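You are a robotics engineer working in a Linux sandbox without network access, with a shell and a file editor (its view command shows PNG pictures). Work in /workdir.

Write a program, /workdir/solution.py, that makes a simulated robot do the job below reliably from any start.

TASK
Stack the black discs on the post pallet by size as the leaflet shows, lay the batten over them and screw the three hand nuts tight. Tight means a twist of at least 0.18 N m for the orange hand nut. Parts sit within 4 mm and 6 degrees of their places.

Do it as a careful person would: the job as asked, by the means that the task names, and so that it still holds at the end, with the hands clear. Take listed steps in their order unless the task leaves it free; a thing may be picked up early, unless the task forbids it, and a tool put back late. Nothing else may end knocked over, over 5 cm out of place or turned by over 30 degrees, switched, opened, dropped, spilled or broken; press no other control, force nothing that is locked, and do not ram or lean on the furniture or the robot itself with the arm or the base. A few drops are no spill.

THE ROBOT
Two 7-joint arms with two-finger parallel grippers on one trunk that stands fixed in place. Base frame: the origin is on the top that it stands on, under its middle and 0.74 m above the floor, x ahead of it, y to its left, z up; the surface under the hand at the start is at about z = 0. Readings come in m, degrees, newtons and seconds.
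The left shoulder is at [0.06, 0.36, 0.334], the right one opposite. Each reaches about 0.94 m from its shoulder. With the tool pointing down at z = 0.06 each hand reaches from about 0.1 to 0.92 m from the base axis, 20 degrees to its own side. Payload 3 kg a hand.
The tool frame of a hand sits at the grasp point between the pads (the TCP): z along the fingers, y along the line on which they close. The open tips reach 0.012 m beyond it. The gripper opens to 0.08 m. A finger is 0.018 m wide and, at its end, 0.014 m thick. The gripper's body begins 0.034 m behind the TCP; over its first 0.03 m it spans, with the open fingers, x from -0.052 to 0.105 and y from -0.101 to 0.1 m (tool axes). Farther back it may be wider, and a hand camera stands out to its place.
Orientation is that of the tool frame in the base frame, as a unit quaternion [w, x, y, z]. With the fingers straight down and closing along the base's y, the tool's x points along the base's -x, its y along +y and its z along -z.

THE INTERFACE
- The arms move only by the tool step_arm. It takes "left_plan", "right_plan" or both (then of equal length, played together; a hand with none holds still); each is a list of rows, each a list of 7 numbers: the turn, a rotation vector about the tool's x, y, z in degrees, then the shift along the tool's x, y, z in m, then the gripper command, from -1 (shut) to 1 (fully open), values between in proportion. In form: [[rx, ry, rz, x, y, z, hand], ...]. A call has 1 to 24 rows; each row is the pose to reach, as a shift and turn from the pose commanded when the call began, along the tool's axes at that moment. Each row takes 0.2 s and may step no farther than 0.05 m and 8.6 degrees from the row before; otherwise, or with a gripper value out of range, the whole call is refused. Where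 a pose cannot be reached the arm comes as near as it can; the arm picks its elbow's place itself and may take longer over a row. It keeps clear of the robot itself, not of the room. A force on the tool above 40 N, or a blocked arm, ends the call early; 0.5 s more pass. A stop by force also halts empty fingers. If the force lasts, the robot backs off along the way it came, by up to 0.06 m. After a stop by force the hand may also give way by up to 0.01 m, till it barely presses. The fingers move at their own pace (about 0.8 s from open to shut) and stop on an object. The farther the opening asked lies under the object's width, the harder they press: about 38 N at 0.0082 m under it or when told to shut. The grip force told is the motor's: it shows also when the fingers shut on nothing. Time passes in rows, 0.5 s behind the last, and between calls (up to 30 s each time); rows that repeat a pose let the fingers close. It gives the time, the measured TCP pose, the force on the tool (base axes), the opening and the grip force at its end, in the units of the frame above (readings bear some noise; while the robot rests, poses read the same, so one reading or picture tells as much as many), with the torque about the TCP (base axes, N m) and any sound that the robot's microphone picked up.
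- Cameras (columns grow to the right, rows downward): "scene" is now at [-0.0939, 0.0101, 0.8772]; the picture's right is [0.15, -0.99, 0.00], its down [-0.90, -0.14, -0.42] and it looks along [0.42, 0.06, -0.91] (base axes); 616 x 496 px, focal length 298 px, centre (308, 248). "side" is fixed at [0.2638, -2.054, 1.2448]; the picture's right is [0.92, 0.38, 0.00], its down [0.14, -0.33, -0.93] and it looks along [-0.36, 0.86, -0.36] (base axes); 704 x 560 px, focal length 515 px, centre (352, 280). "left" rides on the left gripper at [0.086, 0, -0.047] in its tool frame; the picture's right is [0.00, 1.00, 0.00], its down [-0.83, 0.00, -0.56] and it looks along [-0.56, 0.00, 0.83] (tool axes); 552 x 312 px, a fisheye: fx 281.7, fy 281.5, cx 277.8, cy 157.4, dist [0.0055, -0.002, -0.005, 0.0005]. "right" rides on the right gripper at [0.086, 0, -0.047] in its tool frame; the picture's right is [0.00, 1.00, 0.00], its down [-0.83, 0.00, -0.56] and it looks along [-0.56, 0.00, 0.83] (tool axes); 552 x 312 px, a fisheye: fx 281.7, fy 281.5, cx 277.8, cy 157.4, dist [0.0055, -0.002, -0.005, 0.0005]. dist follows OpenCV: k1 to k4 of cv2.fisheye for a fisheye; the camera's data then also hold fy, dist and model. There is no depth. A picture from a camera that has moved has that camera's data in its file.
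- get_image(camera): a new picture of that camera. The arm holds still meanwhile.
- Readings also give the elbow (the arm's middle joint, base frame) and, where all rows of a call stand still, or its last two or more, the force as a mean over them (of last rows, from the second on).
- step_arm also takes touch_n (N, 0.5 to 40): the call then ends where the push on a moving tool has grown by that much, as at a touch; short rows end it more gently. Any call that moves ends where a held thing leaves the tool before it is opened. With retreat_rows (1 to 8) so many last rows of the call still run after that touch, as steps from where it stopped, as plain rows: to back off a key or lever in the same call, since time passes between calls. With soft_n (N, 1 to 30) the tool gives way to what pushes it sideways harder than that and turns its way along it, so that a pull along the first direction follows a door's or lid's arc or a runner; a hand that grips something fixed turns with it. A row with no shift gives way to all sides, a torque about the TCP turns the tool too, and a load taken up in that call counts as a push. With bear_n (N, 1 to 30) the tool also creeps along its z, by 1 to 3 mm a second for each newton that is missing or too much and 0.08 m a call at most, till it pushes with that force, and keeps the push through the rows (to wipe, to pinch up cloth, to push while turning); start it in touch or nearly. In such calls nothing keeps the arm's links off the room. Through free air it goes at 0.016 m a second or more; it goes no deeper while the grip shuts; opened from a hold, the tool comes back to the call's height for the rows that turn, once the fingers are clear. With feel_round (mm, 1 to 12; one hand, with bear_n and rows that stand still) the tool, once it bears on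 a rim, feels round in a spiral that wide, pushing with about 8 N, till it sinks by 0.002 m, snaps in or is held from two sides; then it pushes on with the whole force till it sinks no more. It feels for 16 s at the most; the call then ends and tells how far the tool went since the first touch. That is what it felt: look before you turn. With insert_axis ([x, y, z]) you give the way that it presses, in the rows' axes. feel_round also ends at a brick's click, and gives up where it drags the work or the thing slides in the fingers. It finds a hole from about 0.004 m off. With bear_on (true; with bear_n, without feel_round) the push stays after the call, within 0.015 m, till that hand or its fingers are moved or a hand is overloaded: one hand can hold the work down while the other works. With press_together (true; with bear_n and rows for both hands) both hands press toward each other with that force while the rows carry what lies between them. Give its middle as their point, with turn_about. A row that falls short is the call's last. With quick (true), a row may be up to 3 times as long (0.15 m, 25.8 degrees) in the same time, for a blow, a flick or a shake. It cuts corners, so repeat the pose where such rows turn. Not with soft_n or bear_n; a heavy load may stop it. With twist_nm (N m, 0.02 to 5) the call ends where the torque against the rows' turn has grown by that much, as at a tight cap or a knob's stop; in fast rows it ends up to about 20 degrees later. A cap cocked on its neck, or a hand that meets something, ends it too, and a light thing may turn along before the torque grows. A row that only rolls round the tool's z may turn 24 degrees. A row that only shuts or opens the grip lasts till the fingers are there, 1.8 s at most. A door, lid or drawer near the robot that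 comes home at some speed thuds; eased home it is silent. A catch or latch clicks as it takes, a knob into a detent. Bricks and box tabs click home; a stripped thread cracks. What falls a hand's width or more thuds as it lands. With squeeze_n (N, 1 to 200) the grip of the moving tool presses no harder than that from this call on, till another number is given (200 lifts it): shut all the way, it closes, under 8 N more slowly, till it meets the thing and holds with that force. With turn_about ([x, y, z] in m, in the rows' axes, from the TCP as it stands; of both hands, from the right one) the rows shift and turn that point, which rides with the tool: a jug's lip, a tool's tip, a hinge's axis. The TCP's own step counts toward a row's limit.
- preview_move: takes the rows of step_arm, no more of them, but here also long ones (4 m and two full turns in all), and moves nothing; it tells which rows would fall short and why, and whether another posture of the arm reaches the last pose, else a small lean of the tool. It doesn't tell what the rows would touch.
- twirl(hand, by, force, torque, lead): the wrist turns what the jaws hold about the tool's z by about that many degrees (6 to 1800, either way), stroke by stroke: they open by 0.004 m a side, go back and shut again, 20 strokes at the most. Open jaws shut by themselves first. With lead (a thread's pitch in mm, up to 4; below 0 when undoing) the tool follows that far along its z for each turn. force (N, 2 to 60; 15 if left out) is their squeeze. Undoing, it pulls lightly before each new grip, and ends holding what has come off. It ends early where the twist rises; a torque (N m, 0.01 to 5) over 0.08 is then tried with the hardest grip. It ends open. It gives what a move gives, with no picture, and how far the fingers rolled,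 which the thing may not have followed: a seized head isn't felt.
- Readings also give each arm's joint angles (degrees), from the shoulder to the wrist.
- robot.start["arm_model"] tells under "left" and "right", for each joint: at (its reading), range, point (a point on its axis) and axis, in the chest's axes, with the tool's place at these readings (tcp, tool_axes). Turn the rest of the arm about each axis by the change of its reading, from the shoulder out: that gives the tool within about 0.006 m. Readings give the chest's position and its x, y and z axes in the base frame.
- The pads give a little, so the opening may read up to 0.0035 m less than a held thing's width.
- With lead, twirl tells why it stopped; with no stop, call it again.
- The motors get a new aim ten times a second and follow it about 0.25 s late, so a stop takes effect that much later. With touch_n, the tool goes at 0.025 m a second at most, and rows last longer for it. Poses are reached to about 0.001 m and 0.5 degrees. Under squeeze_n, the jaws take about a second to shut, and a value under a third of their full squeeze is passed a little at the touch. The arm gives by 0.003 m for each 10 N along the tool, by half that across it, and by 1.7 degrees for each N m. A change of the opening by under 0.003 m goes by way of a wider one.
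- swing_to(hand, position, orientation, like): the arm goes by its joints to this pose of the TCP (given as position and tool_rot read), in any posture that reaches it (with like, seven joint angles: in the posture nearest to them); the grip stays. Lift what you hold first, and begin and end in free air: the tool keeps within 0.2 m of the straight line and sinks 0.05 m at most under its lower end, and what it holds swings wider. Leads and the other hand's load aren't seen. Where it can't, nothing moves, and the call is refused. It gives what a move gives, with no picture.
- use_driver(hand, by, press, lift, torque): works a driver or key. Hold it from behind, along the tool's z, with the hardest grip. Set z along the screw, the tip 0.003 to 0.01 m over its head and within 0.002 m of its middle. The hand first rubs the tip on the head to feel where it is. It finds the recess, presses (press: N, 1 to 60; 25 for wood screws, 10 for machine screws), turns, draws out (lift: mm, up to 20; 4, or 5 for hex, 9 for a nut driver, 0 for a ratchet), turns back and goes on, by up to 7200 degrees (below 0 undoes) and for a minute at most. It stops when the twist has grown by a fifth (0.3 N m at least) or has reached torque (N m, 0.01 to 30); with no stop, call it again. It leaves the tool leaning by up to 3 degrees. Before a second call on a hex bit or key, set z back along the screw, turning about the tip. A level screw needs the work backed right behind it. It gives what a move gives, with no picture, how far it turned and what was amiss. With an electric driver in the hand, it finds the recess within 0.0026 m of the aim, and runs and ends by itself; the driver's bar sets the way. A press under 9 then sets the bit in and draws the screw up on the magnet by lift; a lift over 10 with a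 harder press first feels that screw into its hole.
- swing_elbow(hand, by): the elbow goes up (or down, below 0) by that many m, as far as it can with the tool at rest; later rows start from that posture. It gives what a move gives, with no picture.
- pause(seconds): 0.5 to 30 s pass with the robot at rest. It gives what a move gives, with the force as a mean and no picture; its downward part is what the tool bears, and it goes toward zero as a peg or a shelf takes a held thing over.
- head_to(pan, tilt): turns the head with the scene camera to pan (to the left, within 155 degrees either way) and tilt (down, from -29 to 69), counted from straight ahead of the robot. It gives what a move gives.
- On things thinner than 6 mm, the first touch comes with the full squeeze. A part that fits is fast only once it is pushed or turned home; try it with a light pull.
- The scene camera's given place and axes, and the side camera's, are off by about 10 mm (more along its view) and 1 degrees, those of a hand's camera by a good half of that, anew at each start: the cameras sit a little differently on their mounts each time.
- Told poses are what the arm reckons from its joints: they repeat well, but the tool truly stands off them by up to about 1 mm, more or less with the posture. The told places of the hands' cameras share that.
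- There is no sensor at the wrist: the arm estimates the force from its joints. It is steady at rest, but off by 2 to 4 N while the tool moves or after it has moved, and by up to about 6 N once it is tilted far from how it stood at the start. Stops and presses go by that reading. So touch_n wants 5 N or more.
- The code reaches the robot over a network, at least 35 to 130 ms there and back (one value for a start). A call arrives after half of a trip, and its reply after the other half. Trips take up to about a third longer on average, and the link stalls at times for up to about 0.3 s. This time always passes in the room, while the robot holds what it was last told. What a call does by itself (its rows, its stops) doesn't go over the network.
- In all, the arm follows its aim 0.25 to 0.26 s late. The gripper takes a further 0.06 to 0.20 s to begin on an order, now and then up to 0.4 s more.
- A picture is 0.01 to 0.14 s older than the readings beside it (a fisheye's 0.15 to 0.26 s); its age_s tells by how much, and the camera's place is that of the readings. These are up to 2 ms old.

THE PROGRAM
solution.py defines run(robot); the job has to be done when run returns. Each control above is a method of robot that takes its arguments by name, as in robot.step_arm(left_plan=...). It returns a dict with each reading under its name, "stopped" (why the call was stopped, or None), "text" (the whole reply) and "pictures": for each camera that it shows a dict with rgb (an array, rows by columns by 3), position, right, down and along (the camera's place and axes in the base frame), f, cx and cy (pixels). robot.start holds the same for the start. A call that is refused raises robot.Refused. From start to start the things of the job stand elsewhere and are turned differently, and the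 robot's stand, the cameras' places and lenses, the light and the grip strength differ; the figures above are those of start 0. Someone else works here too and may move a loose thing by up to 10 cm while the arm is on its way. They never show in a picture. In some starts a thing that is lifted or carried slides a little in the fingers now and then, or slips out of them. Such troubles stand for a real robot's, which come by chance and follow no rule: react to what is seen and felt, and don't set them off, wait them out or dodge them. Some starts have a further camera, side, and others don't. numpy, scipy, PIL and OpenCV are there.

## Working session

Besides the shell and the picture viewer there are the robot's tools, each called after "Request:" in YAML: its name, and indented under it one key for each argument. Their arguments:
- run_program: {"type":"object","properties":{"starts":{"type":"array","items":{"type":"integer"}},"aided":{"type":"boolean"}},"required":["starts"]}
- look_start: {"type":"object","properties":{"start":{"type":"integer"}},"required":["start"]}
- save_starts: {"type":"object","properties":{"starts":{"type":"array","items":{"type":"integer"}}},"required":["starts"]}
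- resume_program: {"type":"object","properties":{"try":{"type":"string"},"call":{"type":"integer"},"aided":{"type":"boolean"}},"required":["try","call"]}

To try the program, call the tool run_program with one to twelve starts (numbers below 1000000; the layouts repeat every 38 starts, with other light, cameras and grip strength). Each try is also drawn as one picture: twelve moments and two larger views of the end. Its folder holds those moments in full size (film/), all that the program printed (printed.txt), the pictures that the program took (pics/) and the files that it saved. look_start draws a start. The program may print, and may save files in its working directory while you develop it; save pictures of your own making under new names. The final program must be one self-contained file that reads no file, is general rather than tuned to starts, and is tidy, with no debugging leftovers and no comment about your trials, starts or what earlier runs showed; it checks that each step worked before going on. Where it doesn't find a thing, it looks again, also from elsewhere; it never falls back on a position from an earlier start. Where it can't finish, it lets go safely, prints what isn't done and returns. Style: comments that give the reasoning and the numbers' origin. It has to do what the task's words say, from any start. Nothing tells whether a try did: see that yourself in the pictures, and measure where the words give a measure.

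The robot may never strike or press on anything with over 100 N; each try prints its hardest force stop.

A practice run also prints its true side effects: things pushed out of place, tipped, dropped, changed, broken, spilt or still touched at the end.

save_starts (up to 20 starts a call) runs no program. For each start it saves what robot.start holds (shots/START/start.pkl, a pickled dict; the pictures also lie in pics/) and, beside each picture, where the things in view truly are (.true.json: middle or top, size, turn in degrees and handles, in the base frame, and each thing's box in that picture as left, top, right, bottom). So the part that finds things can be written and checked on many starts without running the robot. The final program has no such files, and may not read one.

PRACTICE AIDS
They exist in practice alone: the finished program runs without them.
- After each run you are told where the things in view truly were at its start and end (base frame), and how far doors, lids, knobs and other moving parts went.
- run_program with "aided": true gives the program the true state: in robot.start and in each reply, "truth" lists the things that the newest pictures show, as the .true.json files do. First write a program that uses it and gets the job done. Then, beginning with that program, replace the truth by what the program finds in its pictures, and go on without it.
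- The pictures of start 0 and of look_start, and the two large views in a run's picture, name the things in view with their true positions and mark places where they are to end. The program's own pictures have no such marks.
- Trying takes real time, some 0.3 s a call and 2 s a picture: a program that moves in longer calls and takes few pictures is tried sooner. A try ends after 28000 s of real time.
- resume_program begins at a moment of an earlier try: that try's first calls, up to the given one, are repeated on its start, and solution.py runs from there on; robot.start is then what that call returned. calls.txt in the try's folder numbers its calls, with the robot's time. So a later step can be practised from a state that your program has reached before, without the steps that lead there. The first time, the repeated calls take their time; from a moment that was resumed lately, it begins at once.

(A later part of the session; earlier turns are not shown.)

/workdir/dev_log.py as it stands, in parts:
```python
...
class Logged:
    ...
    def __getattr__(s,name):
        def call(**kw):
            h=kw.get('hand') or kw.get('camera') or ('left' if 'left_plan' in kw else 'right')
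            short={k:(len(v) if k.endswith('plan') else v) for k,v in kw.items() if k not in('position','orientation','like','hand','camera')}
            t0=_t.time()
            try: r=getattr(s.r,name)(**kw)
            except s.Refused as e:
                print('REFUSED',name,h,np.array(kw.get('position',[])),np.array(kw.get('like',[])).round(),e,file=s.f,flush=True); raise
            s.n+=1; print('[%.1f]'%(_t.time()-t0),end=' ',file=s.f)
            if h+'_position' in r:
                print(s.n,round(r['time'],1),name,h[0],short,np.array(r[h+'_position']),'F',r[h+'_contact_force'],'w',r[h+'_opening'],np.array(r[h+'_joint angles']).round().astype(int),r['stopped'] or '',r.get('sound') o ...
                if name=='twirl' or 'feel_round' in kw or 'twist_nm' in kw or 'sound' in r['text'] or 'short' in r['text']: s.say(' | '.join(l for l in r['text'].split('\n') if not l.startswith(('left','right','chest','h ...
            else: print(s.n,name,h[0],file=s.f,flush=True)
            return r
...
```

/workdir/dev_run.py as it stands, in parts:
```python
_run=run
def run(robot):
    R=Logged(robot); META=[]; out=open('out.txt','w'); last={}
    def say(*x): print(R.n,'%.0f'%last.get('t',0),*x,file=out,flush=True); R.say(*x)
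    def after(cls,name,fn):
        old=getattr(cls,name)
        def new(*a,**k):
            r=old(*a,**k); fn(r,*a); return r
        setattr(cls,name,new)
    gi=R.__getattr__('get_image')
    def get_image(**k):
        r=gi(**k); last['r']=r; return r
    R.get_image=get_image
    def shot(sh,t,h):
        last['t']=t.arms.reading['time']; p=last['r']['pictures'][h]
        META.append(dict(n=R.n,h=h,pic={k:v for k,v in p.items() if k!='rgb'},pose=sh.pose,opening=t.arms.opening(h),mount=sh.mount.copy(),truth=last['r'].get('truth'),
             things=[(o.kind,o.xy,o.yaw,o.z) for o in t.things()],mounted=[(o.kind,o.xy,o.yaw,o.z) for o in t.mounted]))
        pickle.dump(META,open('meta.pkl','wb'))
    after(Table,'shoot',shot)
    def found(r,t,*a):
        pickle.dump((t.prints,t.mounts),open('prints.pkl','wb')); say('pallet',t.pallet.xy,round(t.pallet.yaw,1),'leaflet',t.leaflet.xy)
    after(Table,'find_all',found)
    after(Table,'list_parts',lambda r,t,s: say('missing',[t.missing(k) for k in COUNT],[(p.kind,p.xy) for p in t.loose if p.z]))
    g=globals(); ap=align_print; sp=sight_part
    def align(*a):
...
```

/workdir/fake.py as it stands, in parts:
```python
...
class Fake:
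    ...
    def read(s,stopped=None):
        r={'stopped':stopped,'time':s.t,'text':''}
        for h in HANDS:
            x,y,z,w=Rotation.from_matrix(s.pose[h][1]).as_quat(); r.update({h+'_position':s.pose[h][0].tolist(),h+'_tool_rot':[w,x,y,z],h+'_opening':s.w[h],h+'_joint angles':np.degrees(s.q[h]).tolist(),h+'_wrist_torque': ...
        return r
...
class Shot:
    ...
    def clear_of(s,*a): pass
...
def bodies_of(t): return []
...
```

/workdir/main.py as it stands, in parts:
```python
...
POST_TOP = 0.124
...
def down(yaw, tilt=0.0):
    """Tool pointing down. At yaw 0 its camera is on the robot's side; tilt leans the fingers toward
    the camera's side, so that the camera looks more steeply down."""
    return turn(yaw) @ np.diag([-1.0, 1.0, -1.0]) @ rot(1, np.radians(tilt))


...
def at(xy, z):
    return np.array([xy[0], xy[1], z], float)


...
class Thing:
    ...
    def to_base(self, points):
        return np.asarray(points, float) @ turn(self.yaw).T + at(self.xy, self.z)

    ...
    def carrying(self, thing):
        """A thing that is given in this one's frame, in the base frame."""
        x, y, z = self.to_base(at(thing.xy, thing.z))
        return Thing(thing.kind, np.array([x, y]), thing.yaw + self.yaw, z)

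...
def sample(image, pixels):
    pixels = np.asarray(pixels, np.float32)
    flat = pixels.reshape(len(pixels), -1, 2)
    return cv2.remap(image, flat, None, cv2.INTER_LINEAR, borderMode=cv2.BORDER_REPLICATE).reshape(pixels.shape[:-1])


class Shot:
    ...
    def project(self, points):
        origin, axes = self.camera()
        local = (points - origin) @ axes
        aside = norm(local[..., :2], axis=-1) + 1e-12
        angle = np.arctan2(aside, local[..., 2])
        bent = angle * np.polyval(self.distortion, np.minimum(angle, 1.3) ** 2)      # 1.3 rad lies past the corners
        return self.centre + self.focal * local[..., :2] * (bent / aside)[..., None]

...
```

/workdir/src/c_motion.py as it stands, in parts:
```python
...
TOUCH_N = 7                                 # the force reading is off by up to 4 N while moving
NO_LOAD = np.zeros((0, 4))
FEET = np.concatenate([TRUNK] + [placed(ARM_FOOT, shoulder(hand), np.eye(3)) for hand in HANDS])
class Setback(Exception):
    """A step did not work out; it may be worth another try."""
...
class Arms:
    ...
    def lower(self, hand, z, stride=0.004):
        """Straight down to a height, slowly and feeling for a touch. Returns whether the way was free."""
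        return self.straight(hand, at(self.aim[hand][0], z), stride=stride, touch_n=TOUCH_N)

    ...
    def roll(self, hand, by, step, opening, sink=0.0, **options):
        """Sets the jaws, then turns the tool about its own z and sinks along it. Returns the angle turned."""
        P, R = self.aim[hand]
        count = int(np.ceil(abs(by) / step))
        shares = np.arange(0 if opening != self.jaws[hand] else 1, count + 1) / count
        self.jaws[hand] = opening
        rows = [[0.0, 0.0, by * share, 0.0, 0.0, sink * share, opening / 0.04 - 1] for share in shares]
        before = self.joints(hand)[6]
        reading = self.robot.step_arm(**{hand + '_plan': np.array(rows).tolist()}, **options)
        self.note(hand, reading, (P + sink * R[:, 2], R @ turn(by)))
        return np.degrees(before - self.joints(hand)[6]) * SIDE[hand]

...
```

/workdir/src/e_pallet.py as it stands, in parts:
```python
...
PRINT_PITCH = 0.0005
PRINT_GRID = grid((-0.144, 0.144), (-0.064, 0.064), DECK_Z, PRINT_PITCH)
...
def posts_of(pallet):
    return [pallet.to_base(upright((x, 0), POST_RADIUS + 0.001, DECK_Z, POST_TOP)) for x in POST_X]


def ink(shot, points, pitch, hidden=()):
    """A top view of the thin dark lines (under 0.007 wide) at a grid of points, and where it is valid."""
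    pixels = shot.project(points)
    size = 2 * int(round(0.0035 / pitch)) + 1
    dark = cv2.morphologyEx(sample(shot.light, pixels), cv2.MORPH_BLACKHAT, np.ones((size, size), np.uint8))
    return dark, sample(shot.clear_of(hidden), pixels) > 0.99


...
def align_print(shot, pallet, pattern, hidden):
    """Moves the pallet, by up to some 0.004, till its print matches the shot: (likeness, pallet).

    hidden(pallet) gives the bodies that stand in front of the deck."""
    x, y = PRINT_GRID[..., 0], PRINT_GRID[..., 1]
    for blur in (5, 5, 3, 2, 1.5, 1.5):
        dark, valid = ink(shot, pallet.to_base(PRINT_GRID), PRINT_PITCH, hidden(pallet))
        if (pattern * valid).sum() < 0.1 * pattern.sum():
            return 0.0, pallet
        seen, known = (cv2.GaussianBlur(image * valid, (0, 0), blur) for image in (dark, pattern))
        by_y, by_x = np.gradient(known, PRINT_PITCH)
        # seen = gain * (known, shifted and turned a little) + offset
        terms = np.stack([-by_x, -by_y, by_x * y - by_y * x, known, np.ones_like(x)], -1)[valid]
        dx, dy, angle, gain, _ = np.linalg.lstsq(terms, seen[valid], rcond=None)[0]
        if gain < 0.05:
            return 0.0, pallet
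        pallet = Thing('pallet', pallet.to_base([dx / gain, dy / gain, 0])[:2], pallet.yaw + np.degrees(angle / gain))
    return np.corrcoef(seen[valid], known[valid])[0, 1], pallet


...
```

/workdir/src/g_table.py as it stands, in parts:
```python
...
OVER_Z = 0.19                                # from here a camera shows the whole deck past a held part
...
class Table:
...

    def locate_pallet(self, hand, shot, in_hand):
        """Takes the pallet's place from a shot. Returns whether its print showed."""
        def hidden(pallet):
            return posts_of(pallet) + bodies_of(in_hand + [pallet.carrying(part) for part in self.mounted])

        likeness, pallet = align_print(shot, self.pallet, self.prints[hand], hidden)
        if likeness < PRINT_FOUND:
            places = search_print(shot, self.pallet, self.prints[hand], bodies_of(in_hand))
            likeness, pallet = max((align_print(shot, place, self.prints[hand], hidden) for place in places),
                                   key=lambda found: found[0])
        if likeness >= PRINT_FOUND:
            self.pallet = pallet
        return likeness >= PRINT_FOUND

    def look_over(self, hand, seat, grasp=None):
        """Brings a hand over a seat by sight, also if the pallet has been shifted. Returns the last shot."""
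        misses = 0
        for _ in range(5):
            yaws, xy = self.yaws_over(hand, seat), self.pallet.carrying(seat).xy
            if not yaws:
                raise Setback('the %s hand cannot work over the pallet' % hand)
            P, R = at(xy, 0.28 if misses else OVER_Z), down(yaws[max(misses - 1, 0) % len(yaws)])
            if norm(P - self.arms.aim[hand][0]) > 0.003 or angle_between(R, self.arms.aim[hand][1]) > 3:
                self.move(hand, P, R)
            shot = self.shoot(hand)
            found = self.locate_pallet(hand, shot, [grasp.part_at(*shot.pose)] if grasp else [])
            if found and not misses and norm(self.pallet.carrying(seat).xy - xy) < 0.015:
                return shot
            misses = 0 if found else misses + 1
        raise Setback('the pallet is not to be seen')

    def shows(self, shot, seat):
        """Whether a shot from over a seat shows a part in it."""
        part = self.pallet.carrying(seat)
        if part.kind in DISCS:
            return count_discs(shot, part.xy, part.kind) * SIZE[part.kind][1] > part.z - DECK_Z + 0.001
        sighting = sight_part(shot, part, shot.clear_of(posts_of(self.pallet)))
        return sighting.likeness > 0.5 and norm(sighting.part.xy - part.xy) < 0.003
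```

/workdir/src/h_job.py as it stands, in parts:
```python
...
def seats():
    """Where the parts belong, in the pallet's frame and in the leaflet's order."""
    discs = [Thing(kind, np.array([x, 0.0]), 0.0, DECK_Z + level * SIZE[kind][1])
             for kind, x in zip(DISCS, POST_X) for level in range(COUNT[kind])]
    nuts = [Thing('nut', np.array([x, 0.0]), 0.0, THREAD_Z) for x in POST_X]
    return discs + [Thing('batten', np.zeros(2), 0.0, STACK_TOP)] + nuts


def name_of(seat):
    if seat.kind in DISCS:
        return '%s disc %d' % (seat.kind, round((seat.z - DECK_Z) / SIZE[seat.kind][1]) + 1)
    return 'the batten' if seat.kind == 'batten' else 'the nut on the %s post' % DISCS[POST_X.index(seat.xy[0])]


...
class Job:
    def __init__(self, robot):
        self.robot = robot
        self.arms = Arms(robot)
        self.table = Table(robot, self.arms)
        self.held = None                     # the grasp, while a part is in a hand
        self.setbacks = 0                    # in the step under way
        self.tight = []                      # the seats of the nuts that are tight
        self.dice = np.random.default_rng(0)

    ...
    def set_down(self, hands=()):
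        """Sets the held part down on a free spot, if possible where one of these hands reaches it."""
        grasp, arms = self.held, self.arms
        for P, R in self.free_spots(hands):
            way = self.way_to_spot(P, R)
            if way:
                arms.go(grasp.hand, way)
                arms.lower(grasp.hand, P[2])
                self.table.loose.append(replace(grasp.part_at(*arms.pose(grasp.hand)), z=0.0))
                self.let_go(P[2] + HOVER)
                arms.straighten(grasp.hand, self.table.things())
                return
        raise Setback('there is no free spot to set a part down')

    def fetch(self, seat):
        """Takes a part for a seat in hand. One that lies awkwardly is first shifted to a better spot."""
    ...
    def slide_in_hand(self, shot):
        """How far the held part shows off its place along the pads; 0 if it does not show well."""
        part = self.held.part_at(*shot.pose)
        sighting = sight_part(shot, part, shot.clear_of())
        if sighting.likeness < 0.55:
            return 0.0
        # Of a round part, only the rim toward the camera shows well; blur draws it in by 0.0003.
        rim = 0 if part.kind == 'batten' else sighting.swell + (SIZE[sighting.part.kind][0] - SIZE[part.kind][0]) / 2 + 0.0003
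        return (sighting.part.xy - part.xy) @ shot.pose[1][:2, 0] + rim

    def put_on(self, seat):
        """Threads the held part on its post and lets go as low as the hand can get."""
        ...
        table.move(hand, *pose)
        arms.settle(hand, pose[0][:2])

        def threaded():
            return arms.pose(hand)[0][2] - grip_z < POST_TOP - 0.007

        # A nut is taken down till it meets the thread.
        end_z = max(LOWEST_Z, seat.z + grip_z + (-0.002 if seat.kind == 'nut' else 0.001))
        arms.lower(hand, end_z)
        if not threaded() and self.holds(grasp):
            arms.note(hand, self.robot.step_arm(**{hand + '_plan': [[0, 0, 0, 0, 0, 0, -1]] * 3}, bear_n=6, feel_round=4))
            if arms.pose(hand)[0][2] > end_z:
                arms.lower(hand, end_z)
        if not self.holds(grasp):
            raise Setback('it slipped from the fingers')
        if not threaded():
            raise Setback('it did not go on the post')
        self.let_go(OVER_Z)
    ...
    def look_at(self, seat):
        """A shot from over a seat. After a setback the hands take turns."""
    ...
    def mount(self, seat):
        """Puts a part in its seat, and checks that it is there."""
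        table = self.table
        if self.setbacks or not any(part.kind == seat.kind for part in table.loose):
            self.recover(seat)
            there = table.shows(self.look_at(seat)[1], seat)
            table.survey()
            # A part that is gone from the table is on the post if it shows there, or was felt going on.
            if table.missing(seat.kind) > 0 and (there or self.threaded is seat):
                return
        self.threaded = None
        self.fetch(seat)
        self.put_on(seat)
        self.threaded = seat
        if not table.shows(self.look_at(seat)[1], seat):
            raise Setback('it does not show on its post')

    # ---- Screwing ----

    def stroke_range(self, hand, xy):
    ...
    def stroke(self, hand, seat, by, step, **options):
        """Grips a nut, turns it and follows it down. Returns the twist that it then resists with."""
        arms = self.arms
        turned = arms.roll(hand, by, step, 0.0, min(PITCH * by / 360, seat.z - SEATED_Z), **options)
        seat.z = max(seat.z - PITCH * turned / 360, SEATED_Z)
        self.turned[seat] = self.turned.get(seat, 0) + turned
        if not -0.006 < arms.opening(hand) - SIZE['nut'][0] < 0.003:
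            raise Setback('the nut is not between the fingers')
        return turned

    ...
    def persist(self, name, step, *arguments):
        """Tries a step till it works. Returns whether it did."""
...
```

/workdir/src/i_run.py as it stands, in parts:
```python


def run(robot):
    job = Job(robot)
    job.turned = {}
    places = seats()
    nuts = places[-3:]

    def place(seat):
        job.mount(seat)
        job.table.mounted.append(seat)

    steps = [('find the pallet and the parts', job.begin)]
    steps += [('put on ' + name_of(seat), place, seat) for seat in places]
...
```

```bash
cd /workdir && python3 - <<'E'
import re
def sub(f,a,b):
    s=open(f).read(); assert s.count(a)==1,(f,a,s.count(a)); open(f,'w').write(s.replace(a,b))
sub('src/e_pallet.py','''def ink(shot, points, pitch, hidden=()):
    """A top view of the thin dark lines (under 0.007 wide) at a grid of points, and where it is valid."""
    pixels = shot.project(points)
    size = 2 * int(round(0.0035 / pitch)) + 1
    dark = cv2.morphologyEx(sample(shot.light, pixels), cv2.MORPH_BLACKHAT, np.ones((size, size), np.uint8))
    return dark, sample(shot.clear_of(hidden), pixels) > 0.99
''','''def ink(shot, points, pitch, hidden=(), black=np.inf):
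    """A top view of the thin dark lines (under 0.007 wide) at a grid of points, and where it is valid.

    It is not valid behind the hidden bodies, nor on broad patches that are darker than the rest by black."""
    pixels = shot.project(points)
    light = sample(shot.light, pixels)
    kernel = np.ones((2 * int(round(0.0035 / pitch)) + 1,) * 2, np.uint8)
    ground = cv2.morphologyEx(light, cv2.MORPH_CLOSE, kernel)
    valid = (sample(shot.clear_of(hidden), pixels) > 0.99) & (cv2.erode(ground, kernel) > np.median(ground) - black)
    return ground - light, valid
''')
sub('src/e_pallet.py','''        dark, valid = ink(shot, pallet.to_base(PRINT_GRID), PRINT_PITCH, hidden(pallet))
''','''        dark, valid = ink(shot, pallet.to_base(PRINT_GRID), PRINT_PITCH, hidden(pallet), black=0.9)
''')
sub('src/e_pallet.py','''    hidden(pallet) gives the bodies that stand in front of the deck."""''','''    hidden(pallet) gives the bodies known to stand in front of the deck; a stray disc is told by its black."""''')
sub('src/g_table.py','''    def locate_pallet(self, hand, shot, in_hand):
        """Takes the pallet's place from a shot. Returns whether its print showed."""
        def hidden(pallet):
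            return posts_of(pallet) + bodies_of(in_hand + [pallet.carrying(part) for part in self.mounted])
''','''    def locate_pallet(self, hand, shot, seat, in_hand):
        """Takes the pallet's place from a shot over a seat, full or not. Returns whether its print showed."""
        def hidden(pallet):
            return posts_of(pallet) + bodies_of(in_hand + [pallet.carrying(part) for part in self.mounted + [seat]])
''')
sub('src/g_table.py','''            P, R = at(xy, 0.28 if misses else OVER_Z), down(yaws[max(misses - 1, 0) % len(yaws)])
''','''            # Not found: from another side, and then from higher up, which shows more.
            P, R = at(xy, OVER_Z + 0.03 * max(misses - 1, 0)), down(yaws[misses % len(yaws)])
''')
sub('src/g_table.py','self.locate_pallet(hand, shot, [grasp','self.locate_pallet(hand, shot, seat, [grasp')
sub('src/c_motion.py','''        """Straight down to a height, slowly and feeling for a touch. Returns whether the way was free."""
''','''        """Straight down to a height, feeling for a touch. Returns whether the way was free.

        The stride sets the speed; where a touch is likely, GENTLY keeps its jolt near 20 N."""
''')
sub('src/c_motion.py','''NO_LOAD = ''','''GENTLY = 0.002                              # a row's length: 0.01 a second
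NO_LOAD = ''')
sub('src/h_job.py','''                arms.lower(grasp.hand, P[2])
''','''                arms.lower(grasp.hand, P[2], GENTLY)        # a part that has slid touches down early
''')
sub('src/h_job.py','''        arms.lower(hand, end_z)
        if not threaded() and''','''        if arms.lower(hand, POST_TOP + grip_z - 0.008, GENTLY):
            arms.lower(hand, end_z)
        if not threaded() and''')
sub('src/h_job.py','''        self.tight = []                      # the seats of the nuts that are tight
''','''        self.threaded = None                 # the seat whose part was last felt going on its post
        self.turned = {}                     # for the seat of each nut, the degrees that it was turned
''')
sub('src/h_job.py','/ 2 + 0.0003\n','/ 2 + 0.001\n')
sub('src/h_job.py','blur draws it in by 0.0003','its rounded edge draws it in by 0.001')
sub('src/h_job.py','''(there or self.threaded is seat):
                return
        self.threaded = None
        self.fetch(seat)
        self.put_on(seat)
        self.threaded = seat
        if not table.shows(self.look_at(seat)[1], seat):
            raise Setback('it does not show on its post')
''','''(there or self.threaded is seat):
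                table.mounted.append(seat)
                return
        self.threaded = None
        self.fetch(seat)
        self.put_on(seat)
        self.threaded = seat
        if not table.shows(self.look_at(seat)[1], seat):
            raise Setback('it does not show on its post')
        table.mounted.append(seat)
''')
sub('src/h_job.py','Returns the twist that it then resists with.','Returns the angle turned.')
open('src/i_run.py','w').write('''

def run(robot):
    job = Job(robot)
    places = seats()
    nuts = places[-3:]
    steps = [('find the pallet and the parts', job.begin)]
    steps += [('put on ' + name_of(seat), job.mount, seat) for seat in places]
    steps += [('tighten ' + name_of(seat), job.tighten, seat) for seat in nuts]
    # Each nut presses the batten down a little, which may ease those that were tightened before it.
    steps += [('check ' + name_of(seat), job.tighten, seat) for seat in nuts[:2]]
    while steps and job.persist(*steps[0]):
        steps.pop(0)
    job.persist('clear the hands', job.finish)
    print('Not done: %s, and the %d steps after it.' % (steps[0][0], len(steps) - 1) if steps else 'Done.')
''')
sub('dev_log.py',"if not l.startswith(('left','right','chest','head','time','stopped'))","if not l.startswith(('left_','right_','chest','head','time','stopped'))")
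sub('dev_log.py',"s.say(' | '.join(","s.say(' | '.join(l[:200] for l in [] ) + ' | '.join(")
E
grep -n "locate_pallet\|def look_over" fake.py; ./build.sh dev_log.py dev_run.py && time python3 fake.py 0 0 0 12
```

```text
0 sim 999 calls 418 pics 74 cpu 23 on 16 room 0.013 links row t=638[0.42  0.38  0.018] swing set-l swing set-l set-m set-s set-n | Done.
12 sim 1378 calls 541 pics 80 cpu 67 on 16 room 0.006 robot row t=873[0.091 0.035 0.06 ] set-l set-l set-m set-m set-m set-s set-b swing set-n swing set-n swing set-n swing set-n | Done.
real	1m31.622s
user	1m20.193s
sys	0m0.607s
```

```bash
cd /workdir && cat fake.py
```

```text
import sys,pickle,time,io,contextlib,traceback
import os; os.environ['OMP_NUM_THREADS']=os.environ['OPENBLAS_NUM_THREADS']='1'
exec(open('main.py').read()); TRIES=int(os.environ.get('T',3))
np.set_printoptions(precision=3,suppress=True,linewidth=200)
W=pickle.load(open('world.pkl','rb'))
class Refused(Exception): pass
class Fake:
    Refused=Refused
    def __init__(s,n,trouble=0,seed=0):
        T=[Thing(k,xy.copy(),y) for k,xy,y in W[n]]; s.pal,s.leaf,s.parts=T[0],T[1],T[2:]; s.on=[]; s.rng=np.random.default_rng(n+1000*seed); s.trouble=trouble
        st=pickle.load(open(f'shots/{n}/start.pkl','rb')); s.q={h:np.radians(st[h+'_joint angles']) for h in HANDS}
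        s.pose={h:link_frames(h,s.q[h])[-1] for h in HANDS}; s.w={h:0.08 for h in HANDS}; s.held=None; s.t=0; s.calls=0; s.pics=0; s.tq=0; s.ang={}; s.ev=[]; s.room=(1,''); s.start=s.read()
    def read(s,stopped=None):
        r={'stopped':stopped,'time':s.t,'text':''}
        for h in HANDS:
            x,y,z,w=Rotation.from_matrix(s.pose[h][1]).as_quat(); r.update({h+'_position':s.pose[h][0].tolist(),h+'_tool_rot':[w,x,y,z],h+'_opening':s.w[h],h+'_joint angles':np.degrees(s.q[h]).tolist(),h+'_wrist_torque':[0,0,s.tq]})
        return r
    def pause(s,seconds): s.t+=seconds; return s.read()
    def get_image(s,camera): s.pics+=1; return {'pictures':{camera:None}}
    def check(s,h,what):
        links=np.concatenate(arm_balls(h,s.q[h])[2:]); T=[s.pal,s.leaf]+s.parts+s.on
        tips=placed(fingers(s.w[h]),*s.pose[h]); T2=[t for t in T if distance_from(t,s.pose[h][0])>0.025 or t.kind=='leaflet']
        if s.held and s.held.hand==h and s.held.part not in s.on: tips=np.concatenate([tips,part_balls(s.held.part_at(*s.pose[h]))]); T2=[t for t in T2 if s.pose[h][0][2]>0.16 or s.pose[h][0][2]<0.08 or t.kind=='leaflet']
        for g,n in ((robot_gap(h,s.q[h],s.q[OTHER[h]]),'robot'),(room_gap(links,T if s.pose[h][0][2]>0.105 or s.pose[h][0][2]<0.09 else [s.leaf]),'links'),(room_gap(tips,T2),'tips')):
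            if g<s.room[0]: s.room=(g,n+' '+what+' t=%d'%s.t+str(s.pose[h][0]))
    def shove(s,t):
        for _ in range(200):
            n=replace(t,xy=t.xy+s.rng.uniform(0.04,0.1)*turn(s.rng.uniform(0,360))[:2,0],yaw=t.yaw+s.rng.uniform(-20,20),z=0.0)
            b=part_balls(n) if t.kind!='pallet' else placed(beads(*[((-.13,y,.017),(.13,y,.017),.02) for y in(-.05,0,.05)]),at(n.xy,0),turn(n.yaw))
            if room_gap(b,[o for o in [s.pal,s.leaf]+s.parts if o is not t])>0.004 and gap(b,FEET)>0.03 and 0.02<n.xy[0]<0.62 and abs(n.xy[1])<0.68:
                if t.kind=='pallet':
                    for o in s.on: m=n.carrying(t.seeing(o)); o.xy,o.yaw=m.xy,m.yaw
                t.xy,t.yaw,t.z=n.xy,n.yaw,0.0; return True
    def step_arm(s,touch_n=None,twist_nm=None,**kw):
        h='left' if 'left_plan' in kw else 'right'; rows=np.array(kw[h+'_plan']); P0,R0=s.pose[h]; s.calls+=1; s.t+=0.6; prev=np.zeros(7)
        assert 1<=len(rows)<=24
        for row in rows:
            da=angle_between(*[Rotation.from_rotvec(r[:3],degrees=True).as_matrix() for r in(prev,row)])
            assert norm(row[3:6]-prev[3:6])<=0.05 and da<=(24.001 if not row[:2].any() else 8.6),(row,prev); prev=row
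        for row in rows:
            P,R=P0+R0@row[3:6],R0@Rotation.from_rotvec(row[:3],degrees=True).as_matrix(); s.t+=0.2
            w=(row[6]+1)*0.04; p,r=s.pose[h]
            if s.held and s.held.hand==h:
                g=s.held; part=g.part_at(P,R)
                if w>0.001:
                    s.t+=0.4; s.held=None; s.tq=0; s.w[h]=w
                    if g.part not in s.on:
                        part=g.part_at(p,r); own=s.pal.seeing(part)
                        if part.z>0.03:
                            assert min(norm(own.xy-(x,0)) for x in POST_X)<0.002,own
                            if part.kind in DISCS: part.z=DECK_Z+sum(o.kind==part.kind for o in s.on)*SIZE[part.kind][1]
                            s.on.append(part)
                        else: assert abs(part.z)<0.002,part; s.parts.append(part); s.ev.append('set-'+part.kind[0])
                elif g.part in s.on:
                    a=s.ang[g.part]=s.ang.get(g.part,0)+wrap(yaw_of(r)-yaw_of(R)); s.tq=max(0,a-2170)*0.013; g.part.z=max(SEATED_Z,THREAD_Z-a/360*PITCH)
                    if twist_nm and s.tq>twist_nm: s.ang[g.part]=2200; return s.read('twist')
                elif part.kind=='nut' and P[2]>0.1 and part.z<THREAD_Z and P[2]<p[2]-1e-6 and touch_n: return s.read('touch')
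                elif s.rng.random()<s.trouble*0.002 and P[2]>0.04:
                    part=g.part_at(p,r)
                    if s.shove(part): s.parts.append(part); s.held=None; s.w[h]=0; s.ev.append('DROP'); return s.read('lost')
            elif w<0.001 and s.w[h]>0.001:
                s.t+=0.8; c=[t for t in s.parts+s.on if distance_from(t,P-0.008*UP)<0.007]; s.w[h]=0
                if c:
                    c[-1].xy=c[-1].xy+R[:2,1]*(R[:2,1]@(P[:2]-c[-1].xy)); s.held=Grasp(h,c[-1],P,R,0); s.w[h]=SIZE[c[-1].kind][0]-0.001
                    if c[-1] in s.parts: s.parts.remove(c[-1])
            else: s.w[h]=w
            q=plain_posture(h,P,R)
            if q is None or abs(q-s.q[h]).max()>0.7:
                Q=postures(h,P,R,1.0)
                if not len(Q) or norm(Q-s.q[h],axis=1).min()>0.7: s.ev.append('SHORT'); return s.read()
                q=Q[norm(Q-s.q[h],axis=1).argmin()]
            s.q[h]=q; s.pose[h]=(P,R); s.check(h,'row')
        if s.rng.random()<s.trouble*0.004 and s.pose[h][0][2]>0.15 and s.parts:
            t=s.pal if s.rng.random()<0.2 else s.parts[s.rng.integers(len(s.parts))]
            if s.shove(t): s.ev.append('MOVE-'+t.kind[0])
        return s.read()
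    def swing_to(s,hand,position,orientation,like):
        q0=s.q[hand]; s.t+=2.5; s.calls+=1
        if abs(np.radians(like)-q0).max()>0.6 and 'swing' not in s.ev[-1:]: s.ev.append('swing')
        for q in np.linspace(q0,np.radians(like),5): s.q[hand]=q; s.pose[hand]=link_frames(hand,q)[-1]; s.check(hand,'swing')
        w,x,y,z=orientation; s.pose[hand]=(np.array(position),Rotation.from_quat([x,y,z,w]).as_matrix())
        return s.read()
class Shot:
    def __init__(s,pic,pose,opening,mount): s.pose,s.mount=pose,mount
    def clear_of(s,*a): pass
def told_mount(*a): return np.zeros(6)
def search_rings(*a): return 1,replace(F.pal),0
def find_leaflet(*a): return replace(F.leaf)
def calibrate(shots,p):
    Y=[yaw_of(s.pose[1]) for s in shots if s.pose[0][2]<0.3]
    if len(Y)<4 or np.ptp(np.unwrap(Y,period=360))<170: F.ev.append('cal'+str(np.round(Y)))
    return replace(F.pal),shots
def learn_print(*a): pass
def bodies_of(t): return []
def find_parts(shot,hid,z=0): return [Sighting(replace(t),0,1,1,.4) for t in F.parts if z==0]
def align_print(shot,p,*a): return 1,replace(F.pal)
def count_discs(shot,xy,kind): return sum(t.kind==kind for t in F.on)
def sight_part(shot,g,clear):
    c=[t for t in F.parts+F.on+([F.held.part_at(*shot.pose)] if F.held else []) if norm(at(t.xy-g.xy,t.z-g.z))<0.008]
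    return Sighting(replace(c[-1],yaw=g.yaw+wrap(c[-1].yaw-g.yaw,180)),0,1,1,.1) if c else Sighting(g,0,0,1,.1)
import os
if os.environ.get('V'):
    _pick=Job.pick
    def pick(s,g):
        print('  pick',g.hand,g.part.kind,g.part.xy,to_polar(g.hand,g.P,g.R),'final' if g.final else 'cramped' if g.posture is not None else '',file=sys.stderr); _pick(s,g)
    Job.pick=pick
    _go=Arms.go
    def go(s,h,way):
        if way is None: print('  NOWAY',h,to_polar(h,*s.aim[h]),[f.name for f in traceback.extract_stack()][-6:],file=sys.stderr)
        _go(s,h,way)
    Arms.go=go
if __name__=='__main__':
    trouble,seed=float(sys.argv[1]),int(sys.argv[2])
    for n in map(int,sys.argv[3:]):
        F=Fake(n,trouble,seed); t0=time.time(); o=io.StringIO()
        try:
            with contextlib.redirect_stdout(o): run(F)
        except Exception: o.write(traceback.format_exc()[-700:])
        print(n,'sim %d calls %d pics %d cpu %d on %d'%(F.t,F.calls,F.pics,time.time()-t0,len(F.on)),'room %.3f %s'%F.room,' '.join(F.ev),'|',o.getvalue().strip().replace('\n',' / ').replace('put on ','').replace('the ','')[:300],flush=True)
```

Request:
run_program:
  starts: [0,12,21,9,26,5]
  aided: true

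```text
start 0: the program ran to its end; ended at 829 s after 405 calls; force stops 0; side effects: none; picture: runs/027_start0/film.png
truly, at the start (base frame, m): post pallet middle [0.418, 0.099, 0.062], turned -82.0 degrees; large black disc middle [0.195, 0.408, 0.01], turned -44.0 degrees; large black disc middle [0.281, -0.154, 0.01], turned -141.0 degrees; large black disc middle [0.49, 0.328, 0.01], turned 36.0 degrees; medium black disc middle [0.361, -0.318, 0.008], turned -3.0 degrees; medium black disc middle [0.359, 0.372, 0.008], turned -158.0 degrees; medium black disc middle [0.528, -0.234, 0.008], turned 81.0 degrees; medium black disc middle [0.387, 0.571, 0.008], turned -15.0 degrees; small black disc middle [0.28, 0.507, 0.006], turned -12.0 degrees; small black disc middle [0.387, -0.192, 0.006], turned 93.0 degrees; small black disc middle [0.52, -0.124, 0.006], turned -114.0 degrees; small black disc middle [0.421, 0.449, 0.006], turned 146.0 degrees; small black disc middle [0.413, -0.417, 0.006], turned 137.0 degrees; clamp batten middle [0.182, 0.078, 0.006], turned -19.0 degrees; orange hand nut middle [0.161, -0.024, 0.008], turned -89.0 degrees; orange hand nut middle [0.246, -0.061, 0.008], turned 72.0 degrees
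truly, at the end (base frame, m): post pallet middle [0.418, 0.099, 0.062], turned -82.0 degrees; large black disc middle [0.22, 0.44, 0.01], turned -37.0 degrees; large black disc middle [0.405, 0.193, 0.064], turned -100.0 degrees; large black disc middle [0.404, 0.193, 0.044], turned -2.0 degrees; medium black disc middle [0.361, -0.318, 0.008], turned -3.0 degrees; medium black disc middle [0.359, 0.372, 0.008], turned -158.0 degrees; medium black disc middle [0.528, -0.234, 0.008], turned 81.0 degrees; medium black disc middle [0.387, 0.571, 0.008], turned -15.0 degrees; small black disc middle [0.28, 0.507, 0.006], turned -12.0 degrees; small black disc middle [0.387, -0.192, 0.006], turned 93.0 degrees; small black disc middle [0.52, -0.124, 0.006], turned -114.0 degrees; small black disc middle [0.421, 0.449, 0.006], turned 146.0 degrees; small black disc middle [0.413, -0.417, 0.006], turned 137.0 degrees; clamp batten middle [0.182, 0.078, 0.006], turned -19.0 degrees; orange hand nut middle [0.161, -0.024, 0.008], turned -89.0 degrees; orange hand nut middle [0.246, -0.061, 0.008], turned 72.0 degrees
put on large disc 3: the left arm could not change its posture
put on large disc 3: the left arm could not change its posture
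put on large disc 3: the left arm could not change its posture
put on large disc 3: the left arm could not change its posture
put on large disc 3: the left arm could not change its posture
put on large disc 3: the left arm could not change its posture
put on large disc 3: the left arm could not change its posture
Not done: put on large disc 3, and the 18 steps after it.

start 12: the program ran to its end; ended at 2450 s after 1213 calls; force stops 0; side effects: none; picture: runs/027_start12/film.png
truly, at the start (base frame, m): post pallet middle [0.28, 0.2, 0.062], turned -90.0 degrees; large black disc middle [0.218, -0.014, 0.01], turned -98.0 degrees; large black disc middle [0.435, 0.403, 0.01], turned -175.0 degrees; medium black disc middle [0.208, -0.181, 0.008], turned -12.0 degrees; medium black disc middle [0.316, 0.449, 0.008], turned 107.0 degrees; medium black disc middle [0.372, -0.226, 0.008], turned 22.0 degrees; medium black disc middle [0.374, 0.667, 0.008], turned -43.0 degrees; small black disc middle [0.397, -0.097, 0.006], turned 62.0 degrees; small black disc middle [0.352, -0.026, 0.006], turned -91.0 degrees; small black disc middle [0.415, 0.584, 0.006], turned -141.0 degrees; small black disc middle [0.309, -0.11, 0.006], turned -146.0 degrees; clamp batten middle [0.031, 0.198, 0.006], turned -10.0 degrees; orange hand nut middle [0.077, 0.122, 0.008], turned -114.0 degrees; orange hand nut middle [0.07, 0.061, 0.008], turned 98.0 degrees; leaflet middle [0.552, 0.142, 0.133], turned -90.0 degrees
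truly, at the end (base frame, m): post pallet middle [0.28, 0.2, 0.062], turned -90.0 degrees; large black disc middle [0.281, 0.295, 0.064], turned 107.0 degrees; large black disc middle [0.281, 0.295, 0.044], turned -137.0 degrees; large black disc middle [0.28, 0.295, 0.084], turned 0.0 degrees; medium black disc middle [0.279, 0.2, 0.057], turned 11.0 degrees; medium black disc middle [0.362, 0.208, 0.025], turned 90.0 degrees; medium black disc middle [0.28, 0.2, 0.042], turned 68.0 degrees; medium black disc middle [0.28, 0.201, 0.072], turned 114.0 degrees; small black disc middle [0.193, 0.569, 0.006], turned -16.0 degrees; small black disc middle [0.397, -0.097, 0.006], turned 62.0 degrees; small black disc middle [0.352, -0.026, 0.006], turned -91.0 degrees; small black disc middle [0.415, 0.584, 0.006], turned -141.0 degrees; small black disc middle [0.309, -0.11, 0.006], turned -146.0 degrees; clamp batten middle [0.031, 0.198, 0.006], turned -10.0 degrees; orange hand nut middle [0.077, 0.122, 0.008], turned -114.0 degrees; orange hand nut middle [0.07, 0.061, 0.008], turned 98.0 degrees
put on large disc 1: the right hand did not get through (stopped in row 6 (right hand): the held thing left the tool; the commanded pose is now the measured one)
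put on large disc 2: the right hand did not get through (None)
put on large disc 3: the right hand did not get through (None)
put on large disc 3: the right hand did not get through (None)
put on large disc 3: it slipped from the fingers
put on medium disc 2: the right hand did not get through (stopped in row 12 (right hand): the held thing left the tool; the commanded pose is now the measured one)
put on medium disc 3: the right hand did not get through (None)
put on medium disc 4: no such part is to be seen
put on medium disc 4: no such part is to be seen
put on medium disc 4: no such part is to be seen
put on medium disc 4: no such part is to be seen
put on medium disc 4: no such part is to be seen
put on medium disc 4: no such part is to be seen
put on medium disc 4: no such part is to be seen
Not done: put on medium disc 4, and the 14 steps after it.

start 21: the program ran to its end; ended at 1322 s after 680 calls; force stops 0; side effects: none; picture: runs/027_start21/film.png
truly, at the start (base frame, m): post pallet middle [0.43, 0.08, 0.062], turned -91.0 degrees; large black disc middle [0.317, -0.144, 0.01], turned -85.0 degrees; large black disc middle [0.494, 0.292, 0.01], turned 150.0 degrees; medium black disc middle [0.282, -0.255, 0.008], turned -12.0 degrees; medium black disc middle [0.389, 0.329, 0.008], turned -127.0 degrees; medium black disc middle [0.56, -0.136, 0.008], turned 8.0 degrees; medium black disc middle [0.389, 0.497, 0.008], turned 120.0 degrees; small black disc middle [0.389, 0.414, 0.006], turned -179.0 degrees; small black disc middle [0.398, -0.254, 0.006], turned 172.0 degrees; small black disc middle [0.435, -0.154, 0.006], turned -111.0 degrees; small black disc middle [0.497, 0.465, 0.006], turned -131.0 degrees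; small black disc middle [0.537, -0.378, 0.006], turned -110.0 degrees; clamp batten middle [0.315, 0.087, 0.006], turned -87.0 degrees; orange hand nut middle [0.147, 0.101, 0.008], turned -150.0 degrees; orange hand nut middle [0.138, -0.013, 0.008], turned -58.0 degrees; orange hand nut middle [0.29, 0.361, 0.008], turned -23.0 degrees
truly, at the end (base frame, m): post pallet middle [0.431, 0.079, 0.062], turned -92.0 degrees; large black disc middle [0.435, 0.174, 0.084], turned 97.0 degrees; large black disc middle [0.434, 0.174, 0.044], turned -73.0 degrees; large black disc middle [0.435, 0.174, 0.064], turned -77.0 degrees; medium black disc middle [0.431, 0.079, 0.071], turned 15.0 degrees; medium black disc middle [0.432, 0.079, 0.041], turned -159.0 degrees; medium black disc middle [0.43, 0.078, 0.086], turned -84.0 degrees; medium black disc middle [0.431, 0.079, 0.056], turned 58.0 degrees; small black disc middle [0.427, -0.017, 0.076], turned 134.0 degrees; small black disc middle [0.427, -0.016, 0.04], turned -160.0 degrees; small black disc middle [0.427, -0.016, 0.064], turned -69.0 degrees; small black disc middle [0.428, -0.017, 0.088], turned -178.0 degrees; small black disc middle [0.428, -0.017, 0.052], turned -52.0 degrees; clamp batten middle [0.431, 0.079, 0.1], turned -92.0 degrees; orange hand nut middle [0.427, -0.016, 0.114], turned -153.0 degrees; orange hand nut middle [0.434, 0.174, 0.114], turned 51.0 degrees
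tighten the nut on the small post: the hand was stopped while turning
tighten the nut on the small post: the hand was stopped while turning
tighten the nut on the small post: the hand was stopped while turning
tighten the nut on the small post: the hand was stopped while turning
clear the hands: the right hand did not get through (None)
Done.

start 9: the program ran to its end; ended at 820 s after 387 calls; force stops 0; side effects: none; picture: runs/027_start9/film.png
truly, at the start (base frame, m): post pallet middle [0.382, 0.073, 0.062], turned 59.0 degrees; large black disc middle [0.184, 0.374, 0.01], turned -59.0 degrees; large black disc middle [0.314, -0.153, 0.01], turned 20.0 degrees; large black disc middle [0.591, 0.286, 0.01], turned 52.0 degrees; medium black disc middle [0.116, -0.231, 0.008], turned 48.0 degrees; medium black disc middle [0.343, 0.296, 0.008], turned -29.0 degrees; medium black disc middle [0.521, -0.283, 0.008], turned -64.0 degrees; medium black disc middle [0.256, 0.494, 0.008], turned 177.0 degrees; small black disc middle [0.36, 0.464, 0.006], turned -166.0 degrees; small black disc middle [0.311, -0.256, 0.006], turned -144.0 degrees; small black disc middle [0.405, -0.141, 0.006], turned -145.0 degrees; small black disc middle [0.572, 0.399, 0.006], turned 63.0 degrees; small black disc middle [0.401, -0.278, 0.006], turned -76.0 degrees; clamp batten middle [0.139, 0.131, 0.006], turned 82.0 degrees; orange hand nut middle [0.16, -0.029, 0.008], turned -86.0 degrees; orange hand nut middle [0.211, -0.167, 0.008], turned 34.0 degrees
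truly, at the end (base frame, m): post pallet middle [0.382, 0.073, 0.062], turned 59.0 degrees; large black disc middle [0.184, 0.374, 0.01], turned -59.0 degrees; large black disc middle [0.332, -0.008, 0.044], turned 48.0 degrees; large black disc middle [0.332, -0.008, 0.064], turned -114.0 degrees; medium black disc middle [0.116, -0.231, 0.008], turned 48.0 degrees; medium black disc middle [0.343, 0.296, 0.008], turned -29.0 degrees; medium black disc middle [0.521, -0.283, 0.008], turned -64.0 degrees; medium black disc middle [0.256, 0.494, 0.008], turned 177.0 degrees; small black disc middle [0.36, 0.464, 0.006], turned -166.0 degrees; small black disc middle [0.311, -0.256, 0.006], turned -144.0 degrees; small black disc middle [0.405, -0.141, 0.006], turned -145.0 degrees; small black disc middle [0.572, 0.399, 0.006], turned 63.0 degrees; small black disc middle [0.401, -0.278, 0.006], turned -76.0 degrees; clamp batten middle [0.139, 0.131, 0.006], turned 82.0 degrees; orange hand nut middle [0.16, -0.029, 0.008], turned -86.0 degrees; orange hand nut middle [0.211, -0.167, 0.008], turned 34.0 degrees
put on large disc 3: the left arm could not change its posture
put on large disc 3: the left arm could not change its posture
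put on large disc 3: the left arm could not change its posture
put on large disc 3: the left arm could not change its posture
put on large disc 3: the left arm could not change its posture
put on large disc 3: the left arm could not change its posture
put on large disc 3: the left arm could not change its posture
Not done: put on large disc 3, and the 18 steps after it.

start 26: the program ran to its end; ended at 787 s after 379 calls; force stops 0; side effects: none; picture: runs/027_start26/film.png
truly, at the start (base frame, m): post pallet middle [0.302, -0.084, 0.062], turned -91.0 degrees; large black disc middle [0.375, -0.301, 0.01], turned 71.0 degrees; large black disc middle [0.366, 0.153, 0.01], turned 108.0 degrees; medium black disc middle [0.174, -0.381, 0.008], turned -174.0 degrees; medium black disc middle [0.27, 0.149, 0.008], turned -45.0 degrees; medium black disc middle [0.354, -0.422, 0.008], turned 150.0 degrees; small black disc middle [0.28, -0.502, 0.006], turned -177.0 degrees; small black disc middle [0.448, -0.435, 0.006], turned 77.0 degrees; small black disc middle [0.389, 0.281, 0.006], turned 71.0 degrees; small black disc middle [0.261, -0.639, 0.006], turned -115.0 degrees; clamp batten middle [0.156, -0.072, 0.006], turned -77.0 degrees; orange hand nut middle [0.184, -0.233, 0.008], turned 75.0 degrees; orange hand nut middle [0.288, -0.291, 0.008], turned 50.0 degrees; leaflet middle [0.546, -0.135, 0.133], turned -87.0 degrees
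truly, at the end (base frame, m): post pallet middle [0.302, -0.084, 0.062], turned -91.0 degrees; large black disc middle [0.029, 0.201, 0.01], turned 76.0 degrees; large black disc middle [0.305, 0.011, 0.064], turned 100.0 degrees; large black disc middle [0.305, 0.011, 0.044], turned 77.0 degrees; medium black disc middle [0.174, -0.381, 0.008], turned -174.0 degrees; medium black disc middle [0.27, 0.149, 0.008], turned -45.0 degrees; medium black disc middle [0.354, -0.422, 0.008], turned 150.0 degrees; medium black disc middle [0.316, 0.4, 0.008], turned 151.0 degrees; small black disc middle [0.209, 0.234, 0.006], turned 125.0 degrees; small black disc middle [0.28, -0.502, 0.006], turned -177.0 degrees; small black disc middle [0.448, -0.435, 0.006], turned 77.0 degrees; small black disc middle [0.389, 0.281, 0.006], turned 71.0 degrees; small black disc middle [0.261, -0.639, 0.006], turned -115.0 degrees; clamp batten middle [0.156, -0.072, 0.006], turned -77.0 degrees; orange hand nut middle [0.184, -0.233, 0.008], turned 75.0 degrees; orange hand nut middle [0.288, -0.291, 0.008], turned 50.0 degrees
put on large disc 3: the left arm could not change its posture
put on large disc 3: the left arm could not change its posture
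put on large disc 3: the left arm could not change its posture
put on large disc 3: the left arm could not change its posture
put on large disc 3: the left arm could not change its posture
put on large disc 3: the left arm could not change its posture
put on large disc 3: the left arm could not change its posture
Not done: put on large disc 3, and the 18 steps after it.

start 5: the program ran to its end; ended at 2039 s after 1062 calls; force stops 0; side effects: none; picture: runs/027_start5/film.png
truly, at the start (base frame, m): post pallet middle [0.456, -0.022, 0.062], turned -88.0 degrees; large black disc middle [0.374, -0.245, 0.01], turned -30.0 degrees; large black disc middle [0.627, 0.262, 0.01], turned -14.0 degrees; medium black disc middle [0.357, -0.414, 0.008], turned -179.0 degrees; medium black disc middle [0.449, 0.211, 0.008], turned 101.0 degrees; medium black disc middle [0.525, -0.36, 0.008], turned 62.0 degrees; medium black disc middle [0.466, 0.536, 0.008], turned -176.0 degrees; small black disc middle [0.418, 0.313, 0.006], turned 102.0 degrees; small black disc middle [0.275, -0.364, 0.006], turned -145.0 degrees; small black disc middle [0.521, -0.258, 0.006], turned 88.0 degrees; small black disc middle [0.505, 0.423, 0.006], turned 80.0 degrees; small black disc middle [0.232, -0.51, 0.006], turned 151.0 degrees; clamp batten middle [0.275, 0.03, 0.006], turned -103.0 degrees; orange hand nut middle [0.237, -0.164, 0.008], turned 4.0 degrees; orange hand nut middle [0.253, -0.257, 0.008], turned 21.0 degrees; leaflet middle [0.661, -0.002, 0.133], turned -90.0 degrees
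truly, at the end (base frame, m): post pallet middle [0.454, -0.02, 0.062], turned -89.0 degrees; large black disc middle [0.453, 0.076, 0.064], turned 56.0 degrees; large black disc middle [0.452, 0.074, 0.044], turned 16.0 degrees; large black disc middle [0.453, 0.076, 0.084], turned 33.0 degrees; medium black disc middle [0.454, -0.02, 0.086], turned -133.0 degrees; medium black disc middle [0.454, -0.02, 0.057], turned 52.0 degrees; medium black disc middle [0.454, -0.02, 0.071], turned 107.0 degrees; medium black disc middle [0.454, -0.02, 0.042], turned 105.0 degrees; small black disc middle [0.455, -0.116, 0.04], turned 73.0 degrees; small black disc middle [0.455, -0.114, 0.076], turned -114.0 degrees; small black disc middle [0.455, -0.115, 0.052], turned 44.0 degrees; small black disc middle [0.456, -0.114, 0.064], turned -134.0 degrees; small black disc middle [0.454, -0.115, 0.088], turned -126.0 degrees; clamp batten middle [0.453, -0.02, 0.1], turned -89.0 degrees; orange hand nut middle [0.454, -0.02, 0.115], turned -123.0 degrees; orange hand nut middle [0.452, 0.075, 0.114], turned 11.0 degrees
put on large disc 2: the right hand did not get through (None)
put on large disc 2: the right hand did not get through (None)
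put on large disc 2: the right hand did not get through (None)
put on small disc 3: the left hand did not get through (None)
put on small disc 3: the left hand did not get through (None)
put on small disc 3: the left hand did not get through (None)
put on small disc 4: the left hand did not get through (None)
put on small disc 4: the left hand did not get through (None)
put on small disc 4: the left hand did not get through (None)
put on small disc 4: the left hand did not get through (None)
put on small disc 4: the left hand did not get through (None)
put on small disc 5: the right hand did not get through (stopped in row 4 (right hand): the held thing left the tool; the commanded pose is now the measured one)
tighten the nut on the medium post: the hand was stopped while turning
tighten the nut on the medium post: the hand was stopped while turning
tighten the nut on the medium post: the hand was stopped while turning
tighten the nut on the medium post: the hand was stopped while turning
tighten the nut on the medium post: the hand was stopped while turning
tighten the nut on the medium post: the hand was stopped while turning
tighten the nut on the medium post: the hand was stopped while turning
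Not done: tighten the nut on the medium post, and the 3 steps after it.
```

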